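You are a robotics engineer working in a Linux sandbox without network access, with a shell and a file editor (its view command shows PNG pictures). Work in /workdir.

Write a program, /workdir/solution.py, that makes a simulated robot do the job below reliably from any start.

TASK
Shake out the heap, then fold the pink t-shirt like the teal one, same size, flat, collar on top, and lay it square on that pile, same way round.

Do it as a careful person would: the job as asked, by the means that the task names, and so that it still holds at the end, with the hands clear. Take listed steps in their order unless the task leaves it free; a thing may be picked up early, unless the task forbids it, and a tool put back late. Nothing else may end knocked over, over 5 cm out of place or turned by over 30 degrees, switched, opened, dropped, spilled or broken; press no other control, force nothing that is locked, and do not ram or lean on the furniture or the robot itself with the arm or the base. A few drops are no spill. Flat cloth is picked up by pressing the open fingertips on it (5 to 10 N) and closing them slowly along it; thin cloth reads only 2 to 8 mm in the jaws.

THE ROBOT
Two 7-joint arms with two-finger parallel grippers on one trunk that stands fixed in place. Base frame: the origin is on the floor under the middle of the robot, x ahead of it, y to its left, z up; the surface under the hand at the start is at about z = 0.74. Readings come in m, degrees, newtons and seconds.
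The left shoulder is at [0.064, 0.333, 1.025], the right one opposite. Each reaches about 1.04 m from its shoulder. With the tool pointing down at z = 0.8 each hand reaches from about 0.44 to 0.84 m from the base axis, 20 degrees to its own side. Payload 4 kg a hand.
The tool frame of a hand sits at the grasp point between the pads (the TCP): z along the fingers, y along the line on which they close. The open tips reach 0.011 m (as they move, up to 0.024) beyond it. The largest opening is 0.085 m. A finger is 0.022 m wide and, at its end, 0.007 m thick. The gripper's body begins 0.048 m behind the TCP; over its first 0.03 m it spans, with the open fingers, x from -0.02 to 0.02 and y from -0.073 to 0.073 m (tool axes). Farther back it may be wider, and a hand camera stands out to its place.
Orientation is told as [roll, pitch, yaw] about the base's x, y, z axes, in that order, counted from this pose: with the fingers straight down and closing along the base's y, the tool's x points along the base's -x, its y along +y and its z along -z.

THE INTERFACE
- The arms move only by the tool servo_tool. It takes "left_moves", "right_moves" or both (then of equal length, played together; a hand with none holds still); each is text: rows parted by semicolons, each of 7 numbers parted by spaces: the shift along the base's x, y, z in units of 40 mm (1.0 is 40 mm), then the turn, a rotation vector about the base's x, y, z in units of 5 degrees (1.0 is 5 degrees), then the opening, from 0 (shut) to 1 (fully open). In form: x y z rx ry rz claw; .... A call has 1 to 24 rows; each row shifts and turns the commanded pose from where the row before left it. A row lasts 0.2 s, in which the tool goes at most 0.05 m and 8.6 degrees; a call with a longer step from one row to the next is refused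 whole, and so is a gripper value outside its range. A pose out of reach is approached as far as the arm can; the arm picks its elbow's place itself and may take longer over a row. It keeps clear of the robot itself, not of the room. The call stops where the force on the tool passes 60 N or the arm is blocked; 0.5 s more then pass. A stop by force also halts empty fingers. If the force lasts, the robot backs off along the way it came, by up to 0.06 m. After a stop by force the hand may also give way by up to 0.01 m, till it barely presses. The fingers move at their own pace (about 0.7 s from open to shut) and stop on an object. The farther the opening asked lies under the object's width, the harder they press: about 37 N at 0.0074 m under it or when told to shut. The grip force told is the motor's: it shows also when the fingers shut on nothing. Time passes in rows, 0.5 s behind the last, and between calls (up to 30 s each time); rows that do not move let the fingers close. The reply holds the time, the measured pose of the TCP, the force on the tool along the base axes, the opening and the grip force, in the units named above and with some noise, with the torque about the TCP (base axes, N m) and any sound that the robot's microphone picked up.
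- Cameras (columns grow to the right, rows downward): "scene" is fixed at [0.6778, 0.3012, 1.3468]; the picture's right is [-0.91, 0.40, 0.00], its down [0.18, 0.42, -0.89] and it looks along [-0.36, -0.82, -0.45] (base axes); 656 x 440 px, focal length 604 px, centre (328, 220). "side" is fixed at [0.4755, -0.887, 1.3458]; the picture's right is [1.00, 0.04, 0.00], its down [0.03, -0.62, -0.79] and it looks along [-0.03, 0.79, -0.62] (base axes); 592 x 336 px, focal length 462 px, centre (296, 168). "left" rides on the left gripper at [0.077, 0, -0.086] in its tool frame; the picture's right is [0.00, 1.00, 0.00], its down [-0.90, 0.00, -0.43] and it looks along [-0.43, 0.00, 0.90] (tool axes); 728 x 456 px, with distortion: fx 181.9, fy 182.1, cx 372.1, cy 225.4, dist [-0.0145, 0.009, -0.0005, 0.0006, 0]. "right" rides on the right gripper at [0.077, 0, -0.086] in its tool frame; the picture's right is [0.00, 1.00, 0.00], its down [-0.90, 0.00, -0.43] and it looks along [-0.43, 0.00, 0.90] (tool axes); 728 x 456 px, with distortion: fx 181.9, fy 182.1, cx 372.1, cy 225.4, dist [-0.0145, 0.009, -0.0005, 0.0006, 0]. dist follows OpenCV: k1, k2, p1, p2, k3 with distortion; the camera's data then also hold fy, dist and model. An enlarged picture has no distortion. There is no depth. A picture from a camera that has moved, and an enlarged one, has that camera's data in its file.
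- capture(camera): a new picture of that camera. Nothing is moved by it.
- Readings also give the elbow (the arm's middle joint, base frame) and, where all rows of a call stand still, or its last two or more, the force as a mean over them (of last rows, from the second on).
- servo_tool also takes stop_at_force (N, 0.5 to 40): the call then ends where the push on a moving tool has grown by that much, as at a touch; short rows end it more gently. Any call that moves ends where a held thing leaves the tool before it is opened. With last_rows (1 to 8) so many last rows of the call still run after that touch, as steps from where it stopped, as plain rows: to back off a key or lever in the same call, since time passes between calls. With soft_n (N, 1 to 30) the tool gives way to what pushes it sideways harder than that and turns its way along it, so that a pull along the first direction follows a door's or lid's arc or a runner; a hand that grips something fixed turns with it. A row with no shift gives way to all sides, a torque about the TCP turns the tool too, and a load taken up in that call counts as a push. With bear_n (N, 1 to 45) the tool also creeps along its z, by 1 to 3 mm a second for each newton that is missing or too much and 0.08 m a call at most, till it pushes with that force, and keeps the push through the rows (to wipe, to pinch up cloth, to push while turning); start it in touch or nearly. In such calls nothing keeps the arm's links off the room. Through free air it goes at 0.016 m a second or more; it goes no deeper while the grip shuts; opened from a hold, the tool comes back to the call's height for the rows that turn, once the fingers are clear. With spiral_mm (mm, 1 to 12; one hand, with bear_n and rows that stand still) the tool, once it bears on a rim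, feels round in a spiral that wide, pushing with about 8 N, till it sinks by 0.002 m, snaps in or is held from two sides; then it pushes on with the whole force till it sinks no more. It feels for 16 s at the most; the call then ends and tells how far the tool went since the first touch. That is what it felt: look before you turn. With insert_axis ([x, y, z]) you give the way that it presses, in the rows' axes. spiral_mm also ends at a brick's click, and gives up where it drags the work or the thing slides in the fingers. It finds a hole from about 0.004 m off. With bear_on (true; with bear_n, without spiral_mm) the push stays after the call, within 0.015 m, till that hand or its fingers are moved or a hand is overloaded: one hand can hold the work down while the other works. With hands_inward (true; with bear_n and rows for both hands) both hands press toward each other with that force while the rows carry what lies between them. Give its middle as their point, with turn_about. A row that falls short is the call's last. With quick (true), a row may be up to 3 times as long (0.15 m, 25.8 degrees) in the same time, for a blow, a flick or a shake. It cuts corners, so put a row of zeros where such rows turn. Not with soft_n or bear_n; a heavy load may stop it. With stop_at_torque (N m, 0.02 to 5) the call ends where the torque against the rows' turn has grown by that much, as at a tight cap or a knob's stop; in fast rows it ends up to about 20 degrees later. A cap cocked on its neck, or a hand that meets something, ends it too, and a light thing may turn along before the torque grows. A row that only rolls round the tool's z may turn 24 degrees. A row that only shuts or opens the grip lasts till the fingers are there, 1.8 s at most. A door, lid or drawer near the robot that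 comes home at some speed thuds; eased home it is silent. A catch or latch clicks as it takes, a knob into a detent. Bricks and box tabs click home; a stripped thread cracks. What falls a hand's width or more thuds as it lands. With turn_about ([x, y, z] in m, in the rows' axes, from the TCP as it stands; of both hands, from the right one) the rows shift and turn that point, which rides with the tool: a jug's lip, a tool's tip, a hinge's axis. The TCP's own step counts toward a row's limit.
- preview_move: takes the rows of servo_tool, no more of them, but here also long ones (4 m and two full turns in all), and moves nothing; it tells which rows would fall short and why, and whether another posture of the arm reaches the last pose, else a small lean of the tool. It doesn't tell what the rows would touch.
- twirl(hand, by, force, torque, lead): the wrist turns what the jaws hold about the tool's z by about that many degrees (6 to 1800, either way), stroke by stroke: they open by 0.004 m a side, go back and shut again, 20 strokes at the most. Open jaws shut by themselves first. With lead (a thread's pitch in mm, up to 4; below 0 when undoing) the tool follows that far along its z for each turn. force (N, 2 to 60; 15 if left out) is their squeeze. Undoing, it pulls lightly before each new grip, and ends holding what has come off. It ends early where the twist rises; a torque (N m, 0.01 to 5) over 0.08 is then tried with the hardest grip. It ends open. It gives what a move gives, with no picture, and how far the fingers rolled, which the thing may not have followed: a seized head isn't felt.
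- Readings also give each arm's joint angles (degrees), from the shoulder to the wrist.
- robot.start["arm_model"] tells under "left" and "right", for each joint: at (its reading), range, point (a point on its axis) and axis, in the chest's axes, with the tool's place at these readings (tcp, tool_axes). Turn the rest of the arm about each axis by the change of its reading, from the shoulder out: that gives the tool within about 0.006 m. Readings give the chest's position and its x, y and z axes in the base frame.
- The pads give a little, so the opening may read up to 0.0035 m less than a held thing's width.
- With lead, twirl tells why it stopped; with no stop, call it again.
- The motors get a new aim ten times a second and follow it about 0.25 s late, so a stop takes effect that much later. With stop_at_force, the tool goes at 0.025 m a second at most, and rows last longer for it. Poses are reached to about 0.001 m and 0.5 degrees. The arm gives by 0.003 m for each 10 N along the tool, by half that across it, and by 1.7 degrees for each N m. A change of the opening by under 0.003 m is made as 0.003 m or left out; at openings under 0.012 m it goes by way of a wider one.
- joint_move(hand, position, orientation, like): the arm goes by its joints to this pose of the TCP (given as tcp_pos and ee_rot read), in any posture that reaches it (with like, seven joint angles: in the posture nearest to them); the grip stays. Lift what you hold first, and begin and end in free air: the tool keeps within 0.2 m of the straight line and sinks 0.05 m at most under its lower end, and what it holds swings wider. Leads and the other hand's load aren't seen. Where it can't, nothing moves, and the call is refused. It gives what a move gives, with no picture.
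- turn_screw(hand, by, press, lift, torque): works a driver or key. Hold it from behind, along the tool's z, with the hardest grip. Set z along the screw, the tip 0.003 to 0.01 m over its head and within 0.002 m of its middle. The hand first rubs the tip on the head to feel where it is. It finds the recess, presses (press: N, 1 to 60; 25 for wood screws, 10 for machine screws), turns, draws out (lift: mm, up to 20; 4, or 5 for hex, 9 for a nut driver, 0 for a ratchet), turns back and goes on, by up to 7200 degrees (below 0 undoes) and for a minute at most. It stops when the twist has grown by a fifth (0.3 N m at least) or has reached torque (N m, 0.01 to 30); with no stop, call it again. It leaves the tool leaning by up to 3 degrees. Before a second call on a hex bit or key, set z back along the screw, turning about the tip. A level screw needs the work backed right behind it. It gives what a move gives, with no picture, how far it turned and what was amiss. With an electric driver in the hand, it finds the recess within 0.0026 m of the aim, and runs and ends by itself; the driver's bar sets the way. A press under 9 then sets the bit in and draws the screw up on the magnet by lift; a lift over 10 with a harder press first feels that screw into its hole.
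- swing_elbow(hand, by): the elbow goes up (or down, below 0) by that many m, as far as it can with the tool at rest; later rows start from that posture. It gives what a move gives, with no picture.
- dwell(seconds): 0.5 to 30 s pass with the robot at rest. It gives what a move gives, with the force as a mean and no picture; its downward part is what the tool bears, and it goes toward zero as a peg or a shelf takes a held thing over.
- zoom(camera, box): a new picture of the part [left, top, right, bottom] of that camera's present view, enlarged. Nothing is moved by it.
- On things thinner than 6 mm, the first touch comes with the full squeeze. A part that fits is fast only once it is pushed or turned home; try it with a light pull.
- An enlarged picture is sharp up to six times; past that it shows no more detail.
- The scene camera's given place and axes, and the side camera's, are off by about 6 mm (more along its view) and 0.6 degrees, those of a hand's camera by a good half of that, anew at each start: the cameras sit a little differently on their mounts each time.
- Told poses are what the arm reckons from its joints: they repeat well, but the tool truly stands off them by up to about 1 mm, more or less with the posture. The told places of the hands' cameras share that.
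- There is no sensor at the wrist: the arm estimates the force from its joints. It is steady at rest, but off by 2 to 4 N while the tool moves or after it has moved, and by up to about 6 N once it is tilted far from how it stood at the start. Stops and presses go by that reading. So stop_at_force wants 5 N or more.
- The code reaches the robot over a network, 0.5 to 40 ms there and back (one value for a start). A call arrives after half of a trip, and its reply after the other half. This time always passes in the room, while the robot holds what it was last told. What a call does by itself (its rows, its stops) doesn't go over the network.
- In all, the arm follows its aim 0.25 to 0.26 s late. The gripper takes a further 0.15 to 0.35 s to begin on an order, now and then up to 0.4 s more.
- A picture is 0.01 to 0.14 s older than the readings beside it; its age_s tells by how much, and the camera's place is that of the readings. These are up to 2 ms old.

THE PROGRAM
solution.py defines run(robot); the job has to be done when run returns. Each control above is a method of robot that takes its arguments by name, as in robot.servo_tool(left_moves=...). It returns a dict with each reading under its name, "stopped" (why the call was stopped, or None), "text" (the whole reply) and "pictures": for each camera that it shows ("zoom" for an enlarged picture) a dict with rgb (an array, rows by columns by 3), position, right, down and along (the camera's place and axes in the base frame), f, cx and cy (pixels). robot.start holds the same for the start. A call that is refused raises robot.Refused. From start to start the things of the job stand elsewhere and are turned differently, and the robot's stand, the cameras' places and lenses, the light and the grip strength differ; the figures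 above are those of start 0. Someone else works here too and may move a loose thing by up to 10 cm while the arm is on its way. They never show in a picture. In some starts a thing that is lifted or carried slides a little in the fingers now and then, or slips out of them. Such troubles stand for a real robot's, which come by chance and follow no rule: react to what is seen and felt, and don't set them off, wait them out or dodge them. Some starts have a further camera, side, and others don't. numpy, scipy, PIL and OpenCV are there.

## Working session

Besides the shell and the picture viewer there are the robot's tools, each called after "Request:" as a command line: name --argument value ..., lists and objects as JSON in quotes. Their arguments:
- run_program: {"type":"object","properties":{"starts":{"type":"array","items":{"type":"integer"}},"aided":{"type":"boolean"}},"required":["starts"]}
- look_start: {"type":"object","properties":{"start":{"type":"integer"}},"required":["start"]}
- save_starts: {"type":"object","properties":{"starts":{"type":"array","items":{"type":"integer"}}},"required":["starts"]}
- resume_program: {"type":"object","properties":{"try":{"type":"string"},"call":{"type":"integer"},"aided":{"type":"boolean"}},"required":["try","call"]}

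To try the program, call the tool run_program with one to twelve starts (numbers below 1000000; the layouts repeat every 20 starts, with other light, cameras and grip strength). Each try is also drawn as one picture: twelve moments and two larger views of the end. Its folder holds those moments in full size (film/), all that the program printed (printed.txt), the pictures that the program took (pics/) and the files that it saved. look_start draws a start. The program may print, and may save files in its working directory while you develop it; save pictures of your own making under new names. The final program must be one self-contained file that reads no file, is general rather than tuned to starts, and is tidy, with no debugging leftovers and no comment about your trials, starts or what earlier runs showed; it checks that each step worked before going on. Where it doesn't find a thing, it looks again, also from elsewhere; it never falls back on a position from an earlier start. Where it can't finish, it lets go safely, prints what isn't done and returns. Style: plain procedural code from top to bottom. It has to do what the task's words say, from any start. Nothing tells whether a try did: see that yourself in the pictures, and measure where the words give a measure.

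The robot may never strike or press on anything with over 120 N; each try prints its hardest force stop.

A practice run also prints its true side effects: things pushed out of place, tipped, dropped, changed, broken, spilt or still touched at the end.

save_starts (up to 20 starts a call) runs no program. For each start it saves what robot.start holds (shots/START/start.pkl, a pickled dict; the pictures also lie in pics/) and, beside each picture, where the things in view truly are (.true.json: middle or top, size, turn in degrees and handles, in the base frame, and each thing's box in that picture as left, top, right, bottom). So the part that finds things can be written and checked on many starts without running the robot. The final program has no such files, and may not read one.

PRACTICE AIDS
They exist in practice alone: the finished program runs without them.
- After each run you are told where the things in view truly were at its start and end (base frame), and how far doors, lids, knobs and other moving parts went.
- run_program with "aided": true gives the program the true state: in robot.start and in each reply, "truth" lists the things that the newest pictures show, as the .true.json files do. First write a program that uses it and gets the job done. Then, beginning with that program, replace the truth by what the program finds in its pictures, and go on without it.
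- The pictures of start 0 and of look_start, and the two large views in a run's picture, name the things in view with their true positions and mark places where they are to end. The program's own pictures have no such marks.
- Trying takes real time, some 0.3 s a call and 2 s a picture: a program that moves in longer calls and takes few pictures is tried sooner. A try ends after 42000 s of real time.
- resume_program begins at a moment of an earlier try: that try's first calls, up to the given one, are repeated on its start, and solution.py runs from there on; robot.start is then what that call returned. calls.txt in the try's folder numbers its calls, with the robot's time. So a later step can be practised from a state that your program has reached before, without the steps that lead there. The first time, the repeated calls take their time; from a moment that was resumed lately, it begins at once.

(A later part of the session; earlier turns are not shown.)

```bash
cd /workdir; sed -n 330,660p dev/main.py
```

```text
    """The table from straight above, enlarged where the thing of that colour lies."""
    plane = np.dstack([GX, GY, np.full_like(GX, height)])
    whole = picture(hand)
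    log("   pic", sorted(os.listdir("pics"))[-1], "plan")  #D
    keep_truth = now["truth"]  #D
    view = colours(whole, plane)
    found = solid(colour(view) & (GX > 0.14))
    if found.sum() < 500:
        raise Trouble("a shirt is not in view")
    pixels = project(whole, plane[found])
    limit = np.array(whole["rgb"].shape[1::-1])
    cuts = np.linspace(np.maximum(pixels.min(0) - 10, 0), np.minimum(pixels.max(0) + 10, limit), tiles + 1)
    for i, j in np.ndindex(tiles, tiles):
        box = np.clip([[cuts[i, 0] - 4, cuts[j, 1] - 4], [cuts[i + 1, 0] + 4, cuts[j + 1, 1] + 4]], 0, limit)
        close = picture(hand, box.ravel())
        pixels = project(close, plane)
        shown = ((pixels > 2) & (pixels < np.array(close["rgb"].shape[1::-1]) - 3)).all(-1)
        sharp = colours(close, plane)[shown]
        view[shown] = sharp * np.median((view[shown] + 1) / (sharp + 1), axis=0)
    now["truth"] = keep_truth  #D
    return view


def read(view, colour):
    """A shirt's outline, the run of its knitted ribs, and its seams and edges."""
    mask = solid(colour(view) & (GX > 0.14))
    depth = depth_in(mask)
    inner = depth > 0.005
    light = np.log(view.sum(2) + 10)
    fine = (blur(light, 0.8) - blur(light * inner, 3) / (blur(inner, 3) + 1e-6)) * inner
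    across = slope(np.clip(fine, -0.02, 0.02)) ** 2 * inner
    ribs = -blur(across, 6) / (blur(abs(across), 6) + 1e-9)
    rise = slope(blur(light, 0.9))
    bend_x, bend_y = slope(rise.real), slope(rise.imag)
    ridge = bend_x.real - bend_y.imag + 2j * bend_x.imag
    dark = (bend_x.real + bend_y.imag + abs(ridge)) / 2 * (depth > 0.006)
    crossing = np.clip((dark - 0.008) / 0.010, 0, 1) * ((unit(ridge) * unit(blur(ribs, 14)).conj()).real > 0.3)
    lines = []
    for run in np.exp(2j * np.pi * np.arange(12) / 12):
        line = np.maximum(dark > 0.025, crossing) * ((-unit(ridge) / run).real > 0.7)
        lines.append(blur(cv2.dilate(np.clip(2 * blur(line, 1.5), 0, 1), np.ones((7, 7))), 3))
    return {"view": view, "mask": mask, "depth": depth, "out": -unit(slope(blur(depth, 3))), "ribs": ribs,
            "dark": dark, "ridge": unit(ridge), "lines": np.dstack(lines), "spots": GRID[::16, ::16][mask[::16, ::16]]}


def look_at_shirt(height=0.004, tiles=2):
    for hand in HANDS:
        to_lookout(hand)
    return read(plan_view("right", now["table"] + height, is_pink, tiles), is_pink)


def rectangle(mask):
    """Middle, direction of the long side (away from the robot), length and width of a patch."""
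    spots = GRID[mask]
    corners = cv2.boxPoints(cv2.minAreaRect(np.c_[spots.real, spots.imag].astype(np.float32))) @ [1, 1j]
    short, long = sorted(np.diff(corners)[:2], key=abs)
    return corners.mean(), unit(long) * np.sign(long.real), abs(long), abs(short)


def find_pile():
    view = plan_view("left", now["top"] - 0.016, is_teal, 1)
    seen = read(view, is_teal)
    middle, axis, length, width = rectangle(seen["mask"])
    now["pile"] = {"middle": middle, "axis": axis, "length": length, "width": width}
    now["edge"] = np.clip(GRID[seen["mask"]].imag.min() - 0.03, -0.31, -0.20)
    keep("pile", seen); log("  pile", middle, degrees(axis), length, width, now["edge"], truth("teal"))  #D


def hanging_length(hand):
    """How far the shirt hangs down from the right hand, as this hand's camera sees it."""
    camera = picture(hand)
    log("   pic", sorted(os.listdir("pics"))[-1], "hang", {k: v for k, v in truth().items() if k in ("own_corners", "neck", "lies_open")})  #D
    top = here("right")
    side = xyz(1j * unit(complex(*(top - camera["position"])[:2])), 0)
    across, drop = np.meshgrid(np.arange(-0.25, 0.25, 0.004), np.arange(0, top[2] - now["table"], 0.004))
    mask = solid(is_pink(colours(camera, top + across[..., None] * side - drop[..., None] * [0, 0, 1])))
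    return drop[mask].max() if mask.sum() > 50 else 0.35


# ---------------------------------------------------------------- telling how the shirt lies

def dots(corners, gap=0.02):
    """Points along one side of the shirt, and the way outward at each."""
    points, out = [], []
    for a, b in zip(corners, corners[1:]):
        count = max(1, round(abs(b - a) / gap))
        points += list(a + (b - a) * (np.arange(count) + 0.5) / count)
        out += [1j * unit(b - a)] * count
    return np.array(points), np.array(out)


def both_sides(points):
    return np.r_[points, np.conj(points)]


def drawing(half):
    corners = np.r_[half, np.conj(half)[::-1]] + SHEET
    mask = np.zeros((NX, NY), np.uint8)
    cv2.fillPoly(mask, [np.round(np.c_[corners.imag - Y0, corners.real - X0] / RES).astype(np.int32)], 1)
    return depth_in(mask)


WHOLE = drawing(OUTLINE)
LOOSE = drawing([HEM, 0.3 + 0.247j, 0.3 + 0.33j, 0.55 + 0.38j, 0.68 + 0.33j, COLLAR, NAPE])
BODY = GRID[::16, ::16][drawing([HEM, ARMPIT, SHOULDER, NECK, COLLAR, NAPE])[::16, ::16] > 0.005] - SHEET
RIM, RIM_OUT = map(both_sides, dots(OUTLINE))
STITCH = both_sides(dots([0.015 + 0j, 0.015 + 0.24j])[0])


def mirror(spots, crease):
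    """Mirror in a crease: a point on it and the way from it to where the cloth lies."""
    return crease[0] - crease[1] ** 2 * np.conj(spots - crease[0])


def beside(spots, crease):
    return ((spots - crease[0]) / crease[1]).real


def laid(points, directions, origin, axis, crease):
    """Where points of the shirt, and directions at them, lie when it is folded once."""
    spots = origin + axis * points
    over = beside(spots, crease) < 0
    return (np.where(over, mirror(spots, crease), spots),
            np.where(over, -crease[1] ** 2 * np.conj(axis * directions), axis * directions))


def line_at(seen, spots, run):
    return at(seen["lines"], spots, np.round(np.angle(run * run) / (2 * np.pi) * 12).astype(int) % 12)


def on_outline(seen, spots, out, slack):
    return np.exp(-(at(seen["depth"], spots) / slack) ** 2) * np.clip((at(seen["out"], spots) / out).real - 0.8, 0, 1) / 0.2


def likeness(seen, origin, axis, hidden, crease, slack):
    """How well shirts that are folded once, with some cloth hidden in the crease, match the view."""
    origin, axis, hidden = origin[:, None], axis[:, None], hidden[:, None]
    fold = (crease[0] - hidden * crease[1], crease[1])
    spots = laid(BODY, 1, origin, axis, fold)[0]
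    spilt = np.clip(-at(seen["depth"], spots) / 0.025 - 0.2, 0, 1) * (beside(spots, crease) > 0)
    ribs, covered = unit(at(seen["ribs"], seen["spots"])), -1
    for spots, run in ((seen["spots"], axis), (mirror(seen["spots"], fold), fold[1] ** 2 * np.conj(axis))):
        points = (spots - origin) / axis + SHEET
        alike = np.clip((ribs / run ** 2).real - 0.6, 0, 1) / 0.4
        covered = np.maximum(covered, np.where(at(WHOLE, points) > -0.01, alike, np.clip(at(LOOSE, points) / 0.03, -1, 0)))
    spots, out = laid(RIM, RIM_OUT, origin, axis, fold)
    inner = 0.7 * line_at(seen, spots, 1j * out) * (at(seen["depth"], spots) > 0.02)
    rim = np.maximum(on_outline(seen, spots, out, slack), inner) * (beside(spots, crease) > 0.02)
    hem = line_at(seen, *laid(STITCH, 1j, origin, axis, fold))
    return (0.032 ** 2 * (5 * covered.sum(1) - 12 * spilt.sum(1))
            + 0.012 * (rim.sum(1) + hem.sum(1)) - 3 * hidden[:, 0])


def fit_shirt(seen, crease):
    """The best place for a shirt that is folded once, about where the hands laid it down."""
    spots = GRID[seen["mask"]]
    ends = []
    for half in np.array_split(spots[np.argsort((spots / crease[1]).imag)], 2):
        ends.append(half[np.argsort(beside(half, crease))[:len(half) // 25]].mean())
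    inward = unit(1j * (ends[0] - ends[1]))
    inward = unit(inward + crease[1]) if (inward / crease[1]).real > 0.97 else crease[1]
    crease = (np.mean(ends) - 0.008 * inward, inward)
    ribs = unit(seen["ribs"][seen["depth"] > 0.015][::20])
    runs = np.exp(1j * np.radians(np.arange(0, 180, 3)))
    main = runs[((ribs[:, None] / runs ** 2).real > 0.9).sum(0).argmax()]
    shifts = np.arange(-0.27, 0.28, 0.03)
    shifts = (shifts[:, None] + 1j * shifts).ravel()
    moves = np.array(list(np.ndindex(3, 3, 3, 3))) - 1
    best = {"score": -9}
    for run in main * np.exp(1j * np.radians([-7, 0, 7, 173, 180, 187])):
        origins = seen["spots"].mean() + shifts - 0.35 * run
        scores = likeness(seen, origins, np.full(len(shifts), run), np.full(len(shifts), 0.015), crease, 0.025)
        for _ in range(2):
            origin, axis, hidden = origins[scores.argmax()], run, 0.015
            scores[abs(origins - origin) < 0.09] = -9
            for step in (0.016, 0.016, 0.008, 0.008, 0.004, 0.004, 0.002):
                axes = axis * np.exp(3j * step * moves[:, 2])
                tries = (origin + 0.35 * (axis - axes) + step * (moves[:, 0] + 1j * moves[:, 1]),
                         axes, np.clip(hidden + step * moves[:, 3], 0, 0.07))
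                score = likeness(seen, *tries, crease, 0.015)
                origin, axis, hidden = (t[score.argmax()] for t in tries)
            if score.max() > best["score"]:
                best = {"score": score.max(), "origin": origin, "axis": axis, "crease": crease,
                        "fold": (crease[0] - hidden * inward, inward)}
    if beside(best["origin"] + 0.35 * best["axis"], best["fold"]) < 0:
        best["origin"], best["axis"] = mirror(best["origin"], best["fold"]), -inward ** 2 * np.conj(best["axis"])
    return best


def on_table(fit, points, directions=1):
    return laid(points, directions, fit["origin"], fit["axis"], fit["fold"])


def sided(points, side):
    return np.real(points) + 1j * side * np.imag(points)


def top_edge(out):
    """The point of the shoulder line that lies this far out from the middle."""
    return np.interp(out, np.imag([NECK, SHOULDER, SLEEVE]), np.real([NECK, SHOULDER, SLEEVE])) + 1j * out


def just_inside(seen, spot, inset):
    for _ in range(3):
        spot = spot + at(seen["out"], spot) * (at(seen["depth"], spot) - inset)
    return complex(spot)


def free_hold(seen, fit, point, inward):
    """Where to pinch this point of the rim, and how doubtful it is that nothing else lies there."""
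    spot, run = on_table(fit, point + 0.016 * inward)
    hold = just_inside(seen, spot, 0.014)
    other = (mirror(fit["origin"] + fit["axis"] * point, fit["fold"]) - fit["origin"]) / fit["axis"]
    doubt = abs(hold - spot) / 0.03
    if abs(other - point) > 0.14:
        doubt += 4 * (at(WHOLE, other + SHEET) > -0.02) + 0.7 * (at(LOOSE, other + SHEET) > 0)
        doubt += (at(seen["ribs"], just_inside(seen, spot, 0.035)) / run ** 2).real < 0.3
    return hold, doubt


def side_holds(seen, fit):
    """The best two places to lift the shirt by one side: one on the hem, one on the shoulder line."""
    best, least = None, 3.2
    for side in (1, -1):
        hems = [(sided(1j * out, side), sided(inward, side), extra)
                for out, inward, extra in ((0.247, 1 - 1j, 0), (0.19, 1, 0.4), (0.14, 1, 0.8))]
        tops = [(sided(top_edge(out), side), sided(inward, side), extra)
                for out, inward, extra in ((0.185, -1, 0), (0.14, -1, 0.3), (0.24, -1, 0.3), (0.30, -1, 0.6), (0.362, -0.6 - 1.2j, 0.7))]
        for hem in hems:
            for top in tops:
                (a, doubt_a), (b, doubt_b) = free_hold(seen, fit, *hem[:2]), free_hold(seen, fit, *top[:2])
                pair = [(a, hem[0] + 0.016 * hem[1]), (b, top[0] + 0.016 * top[1])]
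                pair.sort(key=lambda hold: -hold[0].imag)
                doubt = doubt_a + doubt_b + hem[2] + top[2] + 0.5 * (beside(a, fit["crease"]) < 0.1) + 0.5 * (beside(b, fit["crease"]) < 0.1)
                if doubt < least and all(reaches(h, hold[0]) for h, hold in zip(HANDS, pair)):
                    best, least = dict(zip(HANDS, pair)), doubt
    log("  side holds", least, best)  #D
    return best


def open_side(fit):
    return 1 if beside(fit["origin"] + fit["axis"] * (0.3 + 0.1j), fit["fold"]) > beside(fit["origin"] + fit["axis"] * 0.3, fit["fold"]) else -1


def lies_flat(seen, fit):
    """Whether the hem, the collar and the side away from the crease all lie where they should."""
    side, shares = open_side(fit), []
    for corners in ([-0.1j, HEM], [HEM, 0.33 + HEM], [SHOULDER, NECK], [COLLAR, 0.66 + 0.04j, NAPE, 0.66 - 0.04j, np.conj(COLLAR)]):
        points, out = dots(corners, 0.01)
        shares.append(on_outline(seen, *on_table(fit, sided(points, side), sided(out, side)), 0.02).mean())
    clear = beside(fit["origin"] + fit["axis"] * sided(np.array([-0.06j, 0.66 - 0.08j]), side), fit["crease"]).min()
    log("  flat", np.array(shares), clear)  #D
    return min(shares) > 0.45 and np.mean(shares) > 0.62 and clear > 0


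def neckline(seen, nape, axis):
    """How plainly the deep seam of a front neckline shows below this nape, from 0 to 1."""
    across = np.arange(-0.03, 0.031, 0.004)
    points = -np.arange(0.040, 0.105, RES)[:, None] + 8 * across ** 2 + 1j * across
    spots = nape + axis * points
    seam = np.clip(at(seen["dark"], spots) / 0.012, 0, 1) * ((at(seen["ridge"], spots) / axis ** 2).real > 0.3)
    return float(cv2.dilate(seam, np.ones((5, 1))).mean(1).max())


def best_tip(seen, avoid):
    """A corner of the shirt that sticks out, is smooth, and was not held last."""
    rim = (seen["depth"] > 0) & (seen["depth"] < 0.003) & (GX > 0.22)
    bulk = blur(seen["mask"], 14)
    smooth = abs(blur(seen["ribs"] * seen["mask"], 14)) / (bulk + 1e-6)
    spots = GRID[rim]
    worth = 0.4 * smooth[rim] - 3 * bulk[rim] + 1.5 * abs(spots - seen["spots"].mean())
    for spot, weight in avoid:
        worth -= weight * np.exp(-(abs(spots - spot) / 0.15) ** 2)
    for spot in spots[np.argsort(-worth)]:
        if reaches("right", spot):
            return tip_hold(seen["mask"], spot)
    raise Trouble("the shirt is out of reach")


def tip_hold(mask, tip):
    spots = GRID[mask]
    inward = unit(spots[abs(spots - tip) < 0.06].mean() - tip)
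    return tip + 0.02 * inward, inward


def heading_along(hand, spot, direction):
    """The heading along this direction, or against it, that comes easiest to the hand."""
    easy = degrees(outward(hand, spot))
    return easy + np.clip((degrees(direction) - easy + 90) % 180 - 90, -55, 55)


# ---------------------------------------------------------------- shaking out

def aloft(hand, spot, height, tilt=None):
    return way(xyz(spot, now["table"] + height), degrees(outward(hand, spot)), tilt, 0)


def hang_up(height):
    """Lift what the right hand holds, shake it, and tell how long it hangs."""
    spot = complex(*here("right")[:2])
    high = 0.54 - 0.52j
    swing = 0.06 * unit(outward("right", high))
    move({"right": [aloft("right", (spot + high) / 2, 0.3), aloft("right", high, height, 55)]
          + [aloft("right", high - swing + k * swing, height - 0.04 * abs(k - 1)) for k in (-1, 1, -1, 1)]
          + [aloft("right", high, height)] * 2}, 0.135, tag="hang")
    check_hold(["right"])
    return hanging_length("left")


def lay_bundle(length):
    """Lay the hanging shirt down in a row, and tell where it was held."""
    start = 0.5 + 1j * (now["edge"] - 0.14)
    end = start - 1j * min(length, 0.6)
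    move({"right": [aloft("right", start, length + 0.01, 30), aloft("right", end, 0.06, 10)]}, 0.1, tag="bundle")
    let_go({"right": -1j}, 0.9)
    return end


def stretch(span, longest):
    """Part the hands till the cloth between them is just taut."""
    while True:
        along = (here("left") - here("right")) / span
        pull = (np.array(now["right_ft_force"]) - now["left_ft_force"]) @ along / 2
        log("  span", span, "pull", pull)  #D
        if pull > 2.8 or span + 0.01 > longest:
            return span - np.clip((pull - 3) * 0.008, 0, 0.04)
        more = min(0.03, longest - span)
        move({"right": [way(here("right") - more * along)]}, tag="stretch")
        span += more
```

```bash
cd /workdir; sed -n 660,980p dev/main.py
```

```text
def abreast(x, y, span, height, heading, tilt):
    """Waypoints for both hands, the left one at x, y and the right one span to the right of it."""
    return [way([x, y, now["table"] + height], heading, tilt, 0), way([x, y - span, now["table"] + height], heading, tilt / 2, 0)]


def together(*pairs):
    return dict(zip(HANDS, zip(*pairs)))


def spread_by_ends(length):
    """Take the lowest corner with the left hand, stretch the shirt and lay it away from the robot."""
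    foot = 0.46 + 1j * (now["edge"] - 0.11)
    move({"right": [aloft("right", foot, length, 60), aloft("right", foot + 0.07 - 0.2j, length - 0.22, 30)],
          "left": [way([0.5, -0.03, now["table"] + 0.36], -55, 55), way(xyz(foot - 0.04 + 0.12j, now["table"] + 0.25), -62, 28, 0, 0.8)]}, 0.09, tag="drag")
    mask = solid(is_pink(colours(picture("left"), np.dstack([GX, GY, np.full_like(GX, now["table"] + 0.004)]))))
    log("   pic", sorted(os.listdir("pics"))[-1], "tip", {k: v for k, v in truth().items() if k in ("own_corners", "neck", "lies_open")})  #D
    if not mask.any():
        raise Trouble("the low end is not in view")
    spots = GRID[mask]
    lead = (spots / unit(-0.3 + 1j)).real
    spot, inward = tip_hold(mask, spots[lead > lead.max() - 0.006].mean())
    log("  tip", spot, inward)  #D
    if abs(spot - foot) > 0.2 or not reaches("left", spot):
        raise Trouble("the low end did not come down on the table")
    pinch({"left": (spot, heading_along("left", spot, inward), 0)}, 0.5, over=0.02)
    snap("left", "tip held")  #D
    span, y = length - 0.11, now["edge"] - 0.02
    move(together([way([0.42, y, now["table"] + 0.3], -62, 25), way([0.48, y - span + 0.12, now["table"] + 0.56], -50, 30)],
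                  abreast(0.36, y, span, 0.6, -68, 55)), 0.11, tag="spread")
    check_hold(HANDS)
    span = stretch(span, min(length + 0.03, 0.8))
    ends = [0.67 + 1j * y]
    ends.append(next(e for e in ends[0] - 1j * span * np.exp(-1j * np.radians(np.arange(40))) if reaches("right", e + 0.02)))
    move(together(abreast(0.25, y, span, 0.52, -72, 50),
                  abreast(0.25, y, span, 0.47, -72, 50),
                  [aloft(h, e, 0.025, 30) for h, e in zip(HANDS, ends)]), 0.08, tag="lay")
    check_hold(HANDS)
    let_go({h: 1 for h in HANDS})
    return ends[0], unit(1j * (ends[0] - ends[1]))


def lay_by_side(holds_, x, exact):
    """Lift the shirt by two points of one side, swing it out and lay it down toward the robot."""
    (a, point_a), (b, point_b) = holds_["left"], holds_["right"]
    line = unit(b - a)
    pinch({h: (spot, degrees(line) if exact else heading_along(h, spot, line), 0) for h, (spot, _) in holds_.items()}, 0.45 if exact else 0.55)
    snap("left", "side held"); snap("right", "side held")  #D
    span = abs(b - a) - (0 if exact else 0.025)
    rim = (both_sides([HEM, SHOULDER, COLLAR]) - point_a) / unit(point_b - point_a)
    y = now["edge"] + max(rim.real.min(), -0.1)
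    move(together([way(xyz(s, now["table"] + 0.12)) for s in (a, a + span * line)], abreast(0.40, y, span, 0.62, -75, 55)), 0.11, tag="lift")
    check_hold(HANDS)
    if not exact:
        span = stretch(span, max(abs(b - a), abs(point_b - point_a)) + 0.02)
    move(together(abreast(0.31, y, span, 0.62, -70, 58), abreast(0.55, y, span, 0.56, -60, 60),
                  abreast(x / 2 + 0.58, y, span, 0.48, -55, 60), abreast(x / 2 + 0.43, y, span, 0.30, -65, 35),
                  abreast(x, y, span, 0.022, -85, 5)), 0.13, tag="swing")
    check_hold(HANDS)
    let_go({h: -1 for h in HANDS})
    return x + 1j * y, 1 + 0j


def shake_out():
    """Work the heap open till the shirt lies flat, front up. Returns the view of it and its place."""
    crease, avoid, hangs = None, [], 0
    for attempt in range(30):
        try:
            now["crease"] = crease  #D
            seen = look_at_shirt(0.004 if crease else 0.015, 2 if crease else 1)
            if crease:
                fit = fit_shirt(seen, crease)
                log("  fit", fit)  #D
                if fit["score"] > 1.0:
                    front = neckline(seen, fit["origin"] + fit["axis"] * NAPE, fit["axis"])
                    log("  front", front)  #D
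                    if lies_flat(seen, fit) and front > 0.6 and crease[1].real > 0:
                        return seen, fit
                    if time.time() - now["t0"] > 5000 and crease[1].real > 0 and fit["score"] > 1.3: log("  FORCED"); return seen, fit  #D
                    pair = side_holds(seen, fit)
                    if pair:
                        keep("side", seen, fit, [p[0] for p in pair.values()]); late(7000)  #D
                        crease = None
                        crease = lay_by_side(pair, 0.25, False)
                        continue
                avoid = [(spot, 0.5) for spot in now["ends"]] if "ends" in now else []
            move({"left": [way([0.52, -0.04, now["table"] + 0.44], -62, 75)]}, 0.12, tag="watch")
            if attempt == 0 and variant(0, 1):
                spot = GRID[seen["mask"]].mean()
                keep("heap", seen, None, [spot])  #D
                move({"right": [aloft("right", spot, 0.18, 0), way(xyz(spot, now["table"] + 0.035), grip=0.8)]}, 0.06, tag="heap")
                shut(["right"])
            else:
                spot, inward = best_tip(seen, avoid)
                keep("tip", seen, fit if crease else None, [spot]); late(5200)  #D
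                pinch({"right": (spot, heading_along("right", spot, inward), 0)}, 0.55, over=0.1)
            crease = None
            length = hang_up(0.72 if attempt == 0 else 0.86)
            hangs += 1
            log("  length", length)  #D
            if length < (0.68 if hangs < 3 else 0.62):
                avoid = [(lay_bundle(length), 2.0)]
            else:
                crease = spread_by_ends(length)
                now["ends"] = [complex(*here(h)[:2]) for h in HANDS]
        except Trouble as trouble:
            print("Starting this step again:", trouble)
            log("TROUBLE", trouble)  #D
            crease, avoid = None, []
            put_down()
    raise Trouble("the shirt would not lie flat")


def put_down():
    """Lower whatever is held to the table beside the pile, and let go."""
    for hand in HANDS:
        if now["aim"][hand][6] == 0 and not holds(hand):
            move({hand: [way(here(hand) + [0, 0, 0.05 if here(hand)[2] < 1.1 else 0], grip=0.8)]}, tag="empty")
    full = [h for h in HANDS if now["aim"][h][6] == 0]
    if full:
        spots = {"left": 0.42 + 1j * (now["edge"] - 0.08), "right": 0.5 + 1j * (now["edge"] - 0.5)}
        move({h: [way(here(h) + [0, 0, 0.1 if here(h)[2] < 1.0 else 0]), aloft(h, spots[h], 0.08, 15)] for h in full}, 0.08, tag="put down")
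        let_go({h: 0 for h in full}, 0.9)
    for hand in HANDS:
        if here(hand)[2] < now["table"] + 0.15:
            move({hand: [way(here(hand) + [0, 0, 0.15], grip=0.8)]}, 0.1, tag="clear")


# ---------------------------------------------------------------- folding

def fold_side(seen, fit):
    """Lift the shirt by the line of the first fold and lay it face down, with that side on top."""
    side, half = open_side(fit), now["pile"]["width"] / 2
    pair = []
    for point, inward in ((1j * half, 1), (top_edge(half), -1)):
        point = sided(point, side)
        spot = fit["origin"] + fit["axis"] * point
        line = spot + inward * fit["axis"] * np.arange(-0.03, 0.03, 0.001)
        spot = line[np.argmax(at(seen["depth"], line) > 0)]
        pair.append((spot + 0.014 * inward * fit["axis"], point + 0.014 * inward))
    pair.sort(key=lambda hold: -hold[0].imag)
    keep("fold_side", seen, fit, [p[0] for p in pair])  #D
    return lay_by_side(dict(zip(HANDS, pair)), 0.41, True), pair[0][1].real > 0.3


def near_edge(seen, guess):
    """The straight edge that lies along the guessed crease: its two ends and the way inward from it."""
    spots = (GRID[seen["mask"]] - guess[0]) / guess[1]
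    spots = spots[abs(spots.real) < 0.07]
    if len(spots) < 1000:
        raise Trouble("the folded edge is not where it was laid")
    low, high = np.percentile(spots.imag, [1, 99])
    columns = np.arange(low + 0.03, high - 0.03, 0.01)
    front = np.array([spots.real[abs(spots.imag - y) < 0.004].min(initial=0.07) for y in columns])
    off = abs(front - np.polyval(np.polyfit(columns, front, 1), columns))
    slant, shift = np.polyfit(columns[off <= np.percentile(off, 70)], front[off <= np.percentile(off, 70)], 1)
    inward = unit(1 - 1j * slant)
    local = (spots - shift) / inward
    strip = local.imag[(local.real > 0.008) & (local.real < 0.03)]
    return [guess[0] + guess[1] * (shift + inward * 1j * v) for v in (strip.max(), strip.min())], guess[1] * inward


def fold_in_half(crease, collar_left):
    """Carry the right end of the folded edge over to its left end."""
    seen = look_at_shirt()
    (left, right), inward = near_edge(seen, crease)
    along = unit(left - right)
    shoulder = top_edge(now["pile"]["width"] / 2).real
    overlap = variant(0.015, 0.028, by=2)
    start = right + 0.016 * along + 0.016 * inward
    end = left + (-overlap if collar_left else overlap) * along - 0.016 * along + 0.016 * inward
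    keep("half", seen, None, [left, right, start, end]); log("  edge", left, right, abs(left - right), shoulder)  #D
    pinch({"right": (start, degrees(inward) - 10, 0)}, 0.45)
    snap("right", "end held")  #D
    arc = [way(xyz(start + (end - start) * share + out * inward, now["table"] + height))
           for share, out, height in ((0.05, 0.02, 0.11), (0.25, 0.08, 0.20), (0.5, 0.15, 0.22), (0.7, 0.15, 0.19), (0.88, 0.08, 0.11), (1, 0, 0.025))]
    move({"right": arc}, 0.06, tag="carry")
    check_hold(["right"])
    let_go({"right": along}, 0.45)
    return (left, inward), overlap


def hold_edge(centre, direction, span, height, leans, tilts):
    """Waypoints for both hands on a level edge, the left one ahead in that direction."""
    return [way(xyz(centre + k * span / 2 * direction, height), degrees(direction), tilt, lean)
            for k, tilt, lean in zip((1, -1), tilts, leans)]


def high_pose():
    """Leans and tilts of the hands high over the pile, where the left one must stay under the shelf."""
    return (-45, 20), (np.interp(now["pile"]["middle"].real, [0.46, 0.58], [20, 58]), 16)


def lift_package(crease, collar_left, overlap):
    """Lift the half-folded shirt by both ends of its folded edge. Returns the span and the shirt's length."""
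    seen = look_at_shirt(0.008)
    find_pile()
    (left, right), inward = near_edge(seen, crease)
    along = unit(left - right)
    shoulder = crease[0] + (0 if collar_left else overlap) * along
    spots = {"left": shoulder - (overlap + 0.02) * along, "right": right + 0.02 * along}
    spots = {h: s + inward * (0.012 - beside(s, (left, inward))) for h, s in spots.items()}
    keep("lift", seen, None, [left, right, *spots.values()])  #D
    heading = degrees(along)
    pinch({"left": (spots["left"], heading - 12, 0), "right": (spots["right"], heading, 0)}, variant(0.5, 0.65, by=4))
    snap("left", "edge held"); snap("right", "edge held")  #D
    span = abs(spots["left"] - spots["right"]) + 0.003
    pile, table = now["pile"], now["table"]
    length = abs(shoulder - right) + COLLAR.real - top_edge(pile["width"] / 2).real
    log("  package", length, span, "collar left", collar_left)  #D
    centre = np.mean(list(spots.values()))
    high = table + SLEEVE.imag + pile["width"] / 2 + 0.07
    move(together(hold_edge(centre + 0.05 * inward, along, span, table + 0.15, (0, 0), (-10, 0)),
                  hold_edge(centre + 0.08 * inward, along, span, high, (-30, -30), (-35, 0)),
                  hold_edge(centre + 0.02 * inward, along, span, high - 0.03, (-30, -30), (-35, 0)),
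                  hold_edge(centre + 0.09 * inward, along, span, high, (-30, -30), (-35, 0))), 0.1, tag="lift")
    snaps("lifted")  #D
    move(together(hold_edge((centre + pile["middle"]) / 2 + 0.04, unit(along + pile["axis"]), span, high, (-50, -10), (20, 22))), 0.08, tag="turn")
    check_hold(HANDS)
    return span, 0.02 + span / 2 - length / 2


def lay_on_pile(span, side, trim):
    """Lay the hanging shirt on the pile in a zigzag: first its loose side, then the front over that."""
    pile, top = now["pile"], now["top"]
    axis, width = pile["axis"], pile["width"]
    across, middle = side * 1j * axis, pile["middle"] + axis * trim["along"]
    loose = SLEEVE.imag - width / 2
    spare = variant(0.0, 0.03) if now.get("lays", 0) < 2 else variant(0.03, 0.0)
    now["lays"] = now.get("lays", 0) + 1; log("  lay", trim, "spare", spare)  #D

    def hold(out, height, leans, tilts):
        return hold_edge(middle + across * out, axis, span, top + height, leans, tilts)

    fold = trim["loose"] - width / 2
    final = (-25, -12) if side > 0 else (-5, 22)
    move(together(hold(fold + loose, width + loose + 0.005, *high_pose()),
                  hold(fold + loose, width + loose, *high_pose())), 0.06, tag="over pile")
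    snaps("over pile")  #D
    move(together(hold(fold - spare, width - spare + 0.005, (-30, 15), (30, 0)),
                  hold(fold - spare, width - spare, (-30, 15), (30, 0))), tag="flap")
    snaps("flap")  #D
    move(together(hold(trim["held"] + width / 2 - 0.012, 0.028, final, (0, -3))), tag="panel")
    snaps("panel")  #D
    check_hold(HANDS)
    grips = [complex(*here(h)[:2]) for h in HANDS]
    let_go({h: across for h in HANDS}, 0.45)
    return grips


def inspect(side):
    """How far the shirt's edges lie beyond those of the pile: collar end, near end, held side, loose side."""
    for hand in HANDS[::-1]:
        to_lookout(hand)
    seen = read(plan_view("left", now["top"] + 0.006, is_pink, 2), is_pink)
    pile = now["pile"]
    spots = (GRID[seen["mask"]] - pile["middle"]) / pile["axis"]
    along, across = spots.real, side * spots.imag
    beyond = np.array([np.percentile(v, 99.5) for v in (along, -along, across, -across)])
    beyond -= np.repeat([pile["length"], pile["width"]], 2) / 2
    keep("result", seen); log("  result", beyond, rectangle(seen["mask"]), pile); snaps("result")  #D
    print("result", np.round(beyond, 3))  #D
    return seen, beyond


def lift_again(seen, grips, side):
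    """Take the shirt off the pile by the edge that was held last."""
    axis = now["pile"]["axis"]
    inward = -side * 1j * axis
    spots = [s + 0.006 * inward for s in grips]
    pinch({h: (spot, degrees(axis), 0) for h, spot in zip(HANDS, spots)}, variant(0.5, 0.65, by=4), now["top"])
    snaps("again")  #D
    span, centre = abs(spots[0] - spots[1]) + 0.003, np.mean(spots)
    move(together(hold_edge(centre + 0.2 * inward, axis, span, now["top"] + 0.27, (-30, 15), (30, 0)),
                  hold_edge(centre + 0.1 * inward, axis, span, now["top"] + 0.53, *high_pose())), 0.08, tag="lift again")
    check_hold(HANDS)
    return span


def prepare(robot):
    now.update(robot.start, robot=robot, table=0.74, top=0.78)
    now.update(t0=time.time(), last=time.time(), sim=now["time"], kept=0, id=int(os.path.basename(os.getcwd()).split("start")[-1].split("_")[0]))  #D
    if now["id"] % 12 >= 6: LOOK["right"] = (LOOK["right"][0], [-47, 24, -20, 42, 9, 112, 32])  #D
    chest = np.array(now["chest position"]), np.array(now["chest axes"])
    now["shoulder"] = {h: chest[0] + np.array(now["arm_model"][h]["point"][1]) @ chest[1] for h in HANDS}
    now["aim"] = {h: np.array([0, 0, 0, 0, 0, 0, 1.0]) for h in HANDS}
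    for hand in HANDS:
        resume(hand)
        to_lookout(hand)
    find_pile()
    now["table"] = feel_height("right", 0.42 - 0.85j, now["table"])
    now["top"] = feel_height("left", now["pile"]["middle"] - 0.05, now["table"] + 0.04)
    to_lookout("left")
    find_pile()


def run(robot):
    try:  #D
        prepare(robot)
        seen, fit = shake_out()
        crease, collar_left = fold_side(seen, fit)
        crease, overlap = fold_in_half(crease, collar_left)
        span, along = lift_package(crease, collar_left, overlap)
        side, trim = -1 if collar_left else 1, {"along": along, "held": 0, "loose": 0}
        for attempt in range(3):
            grips = lay_on_pile(span, side, trim)
            seen, beyond = inspect(side)
            if attempt == 2: break
            late(9500)  #D
            fix = np.clip([beyond[1] / 2 - beyond[0] / 2, -beyond[2], beyond[3]], -0.03, 0.03)
            trim = {name: trim[name] + step for name, step in zip(trim, fix)}
            span = lift_again(seen, grips, side)
    except Exception:  #D
        print(traceback.format_exc()[-400:]); log(traceback.format_exc())  #D
        try: put_down(); keep("end", look_at_shirt())  #D
        except Exception: pass  #D
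```

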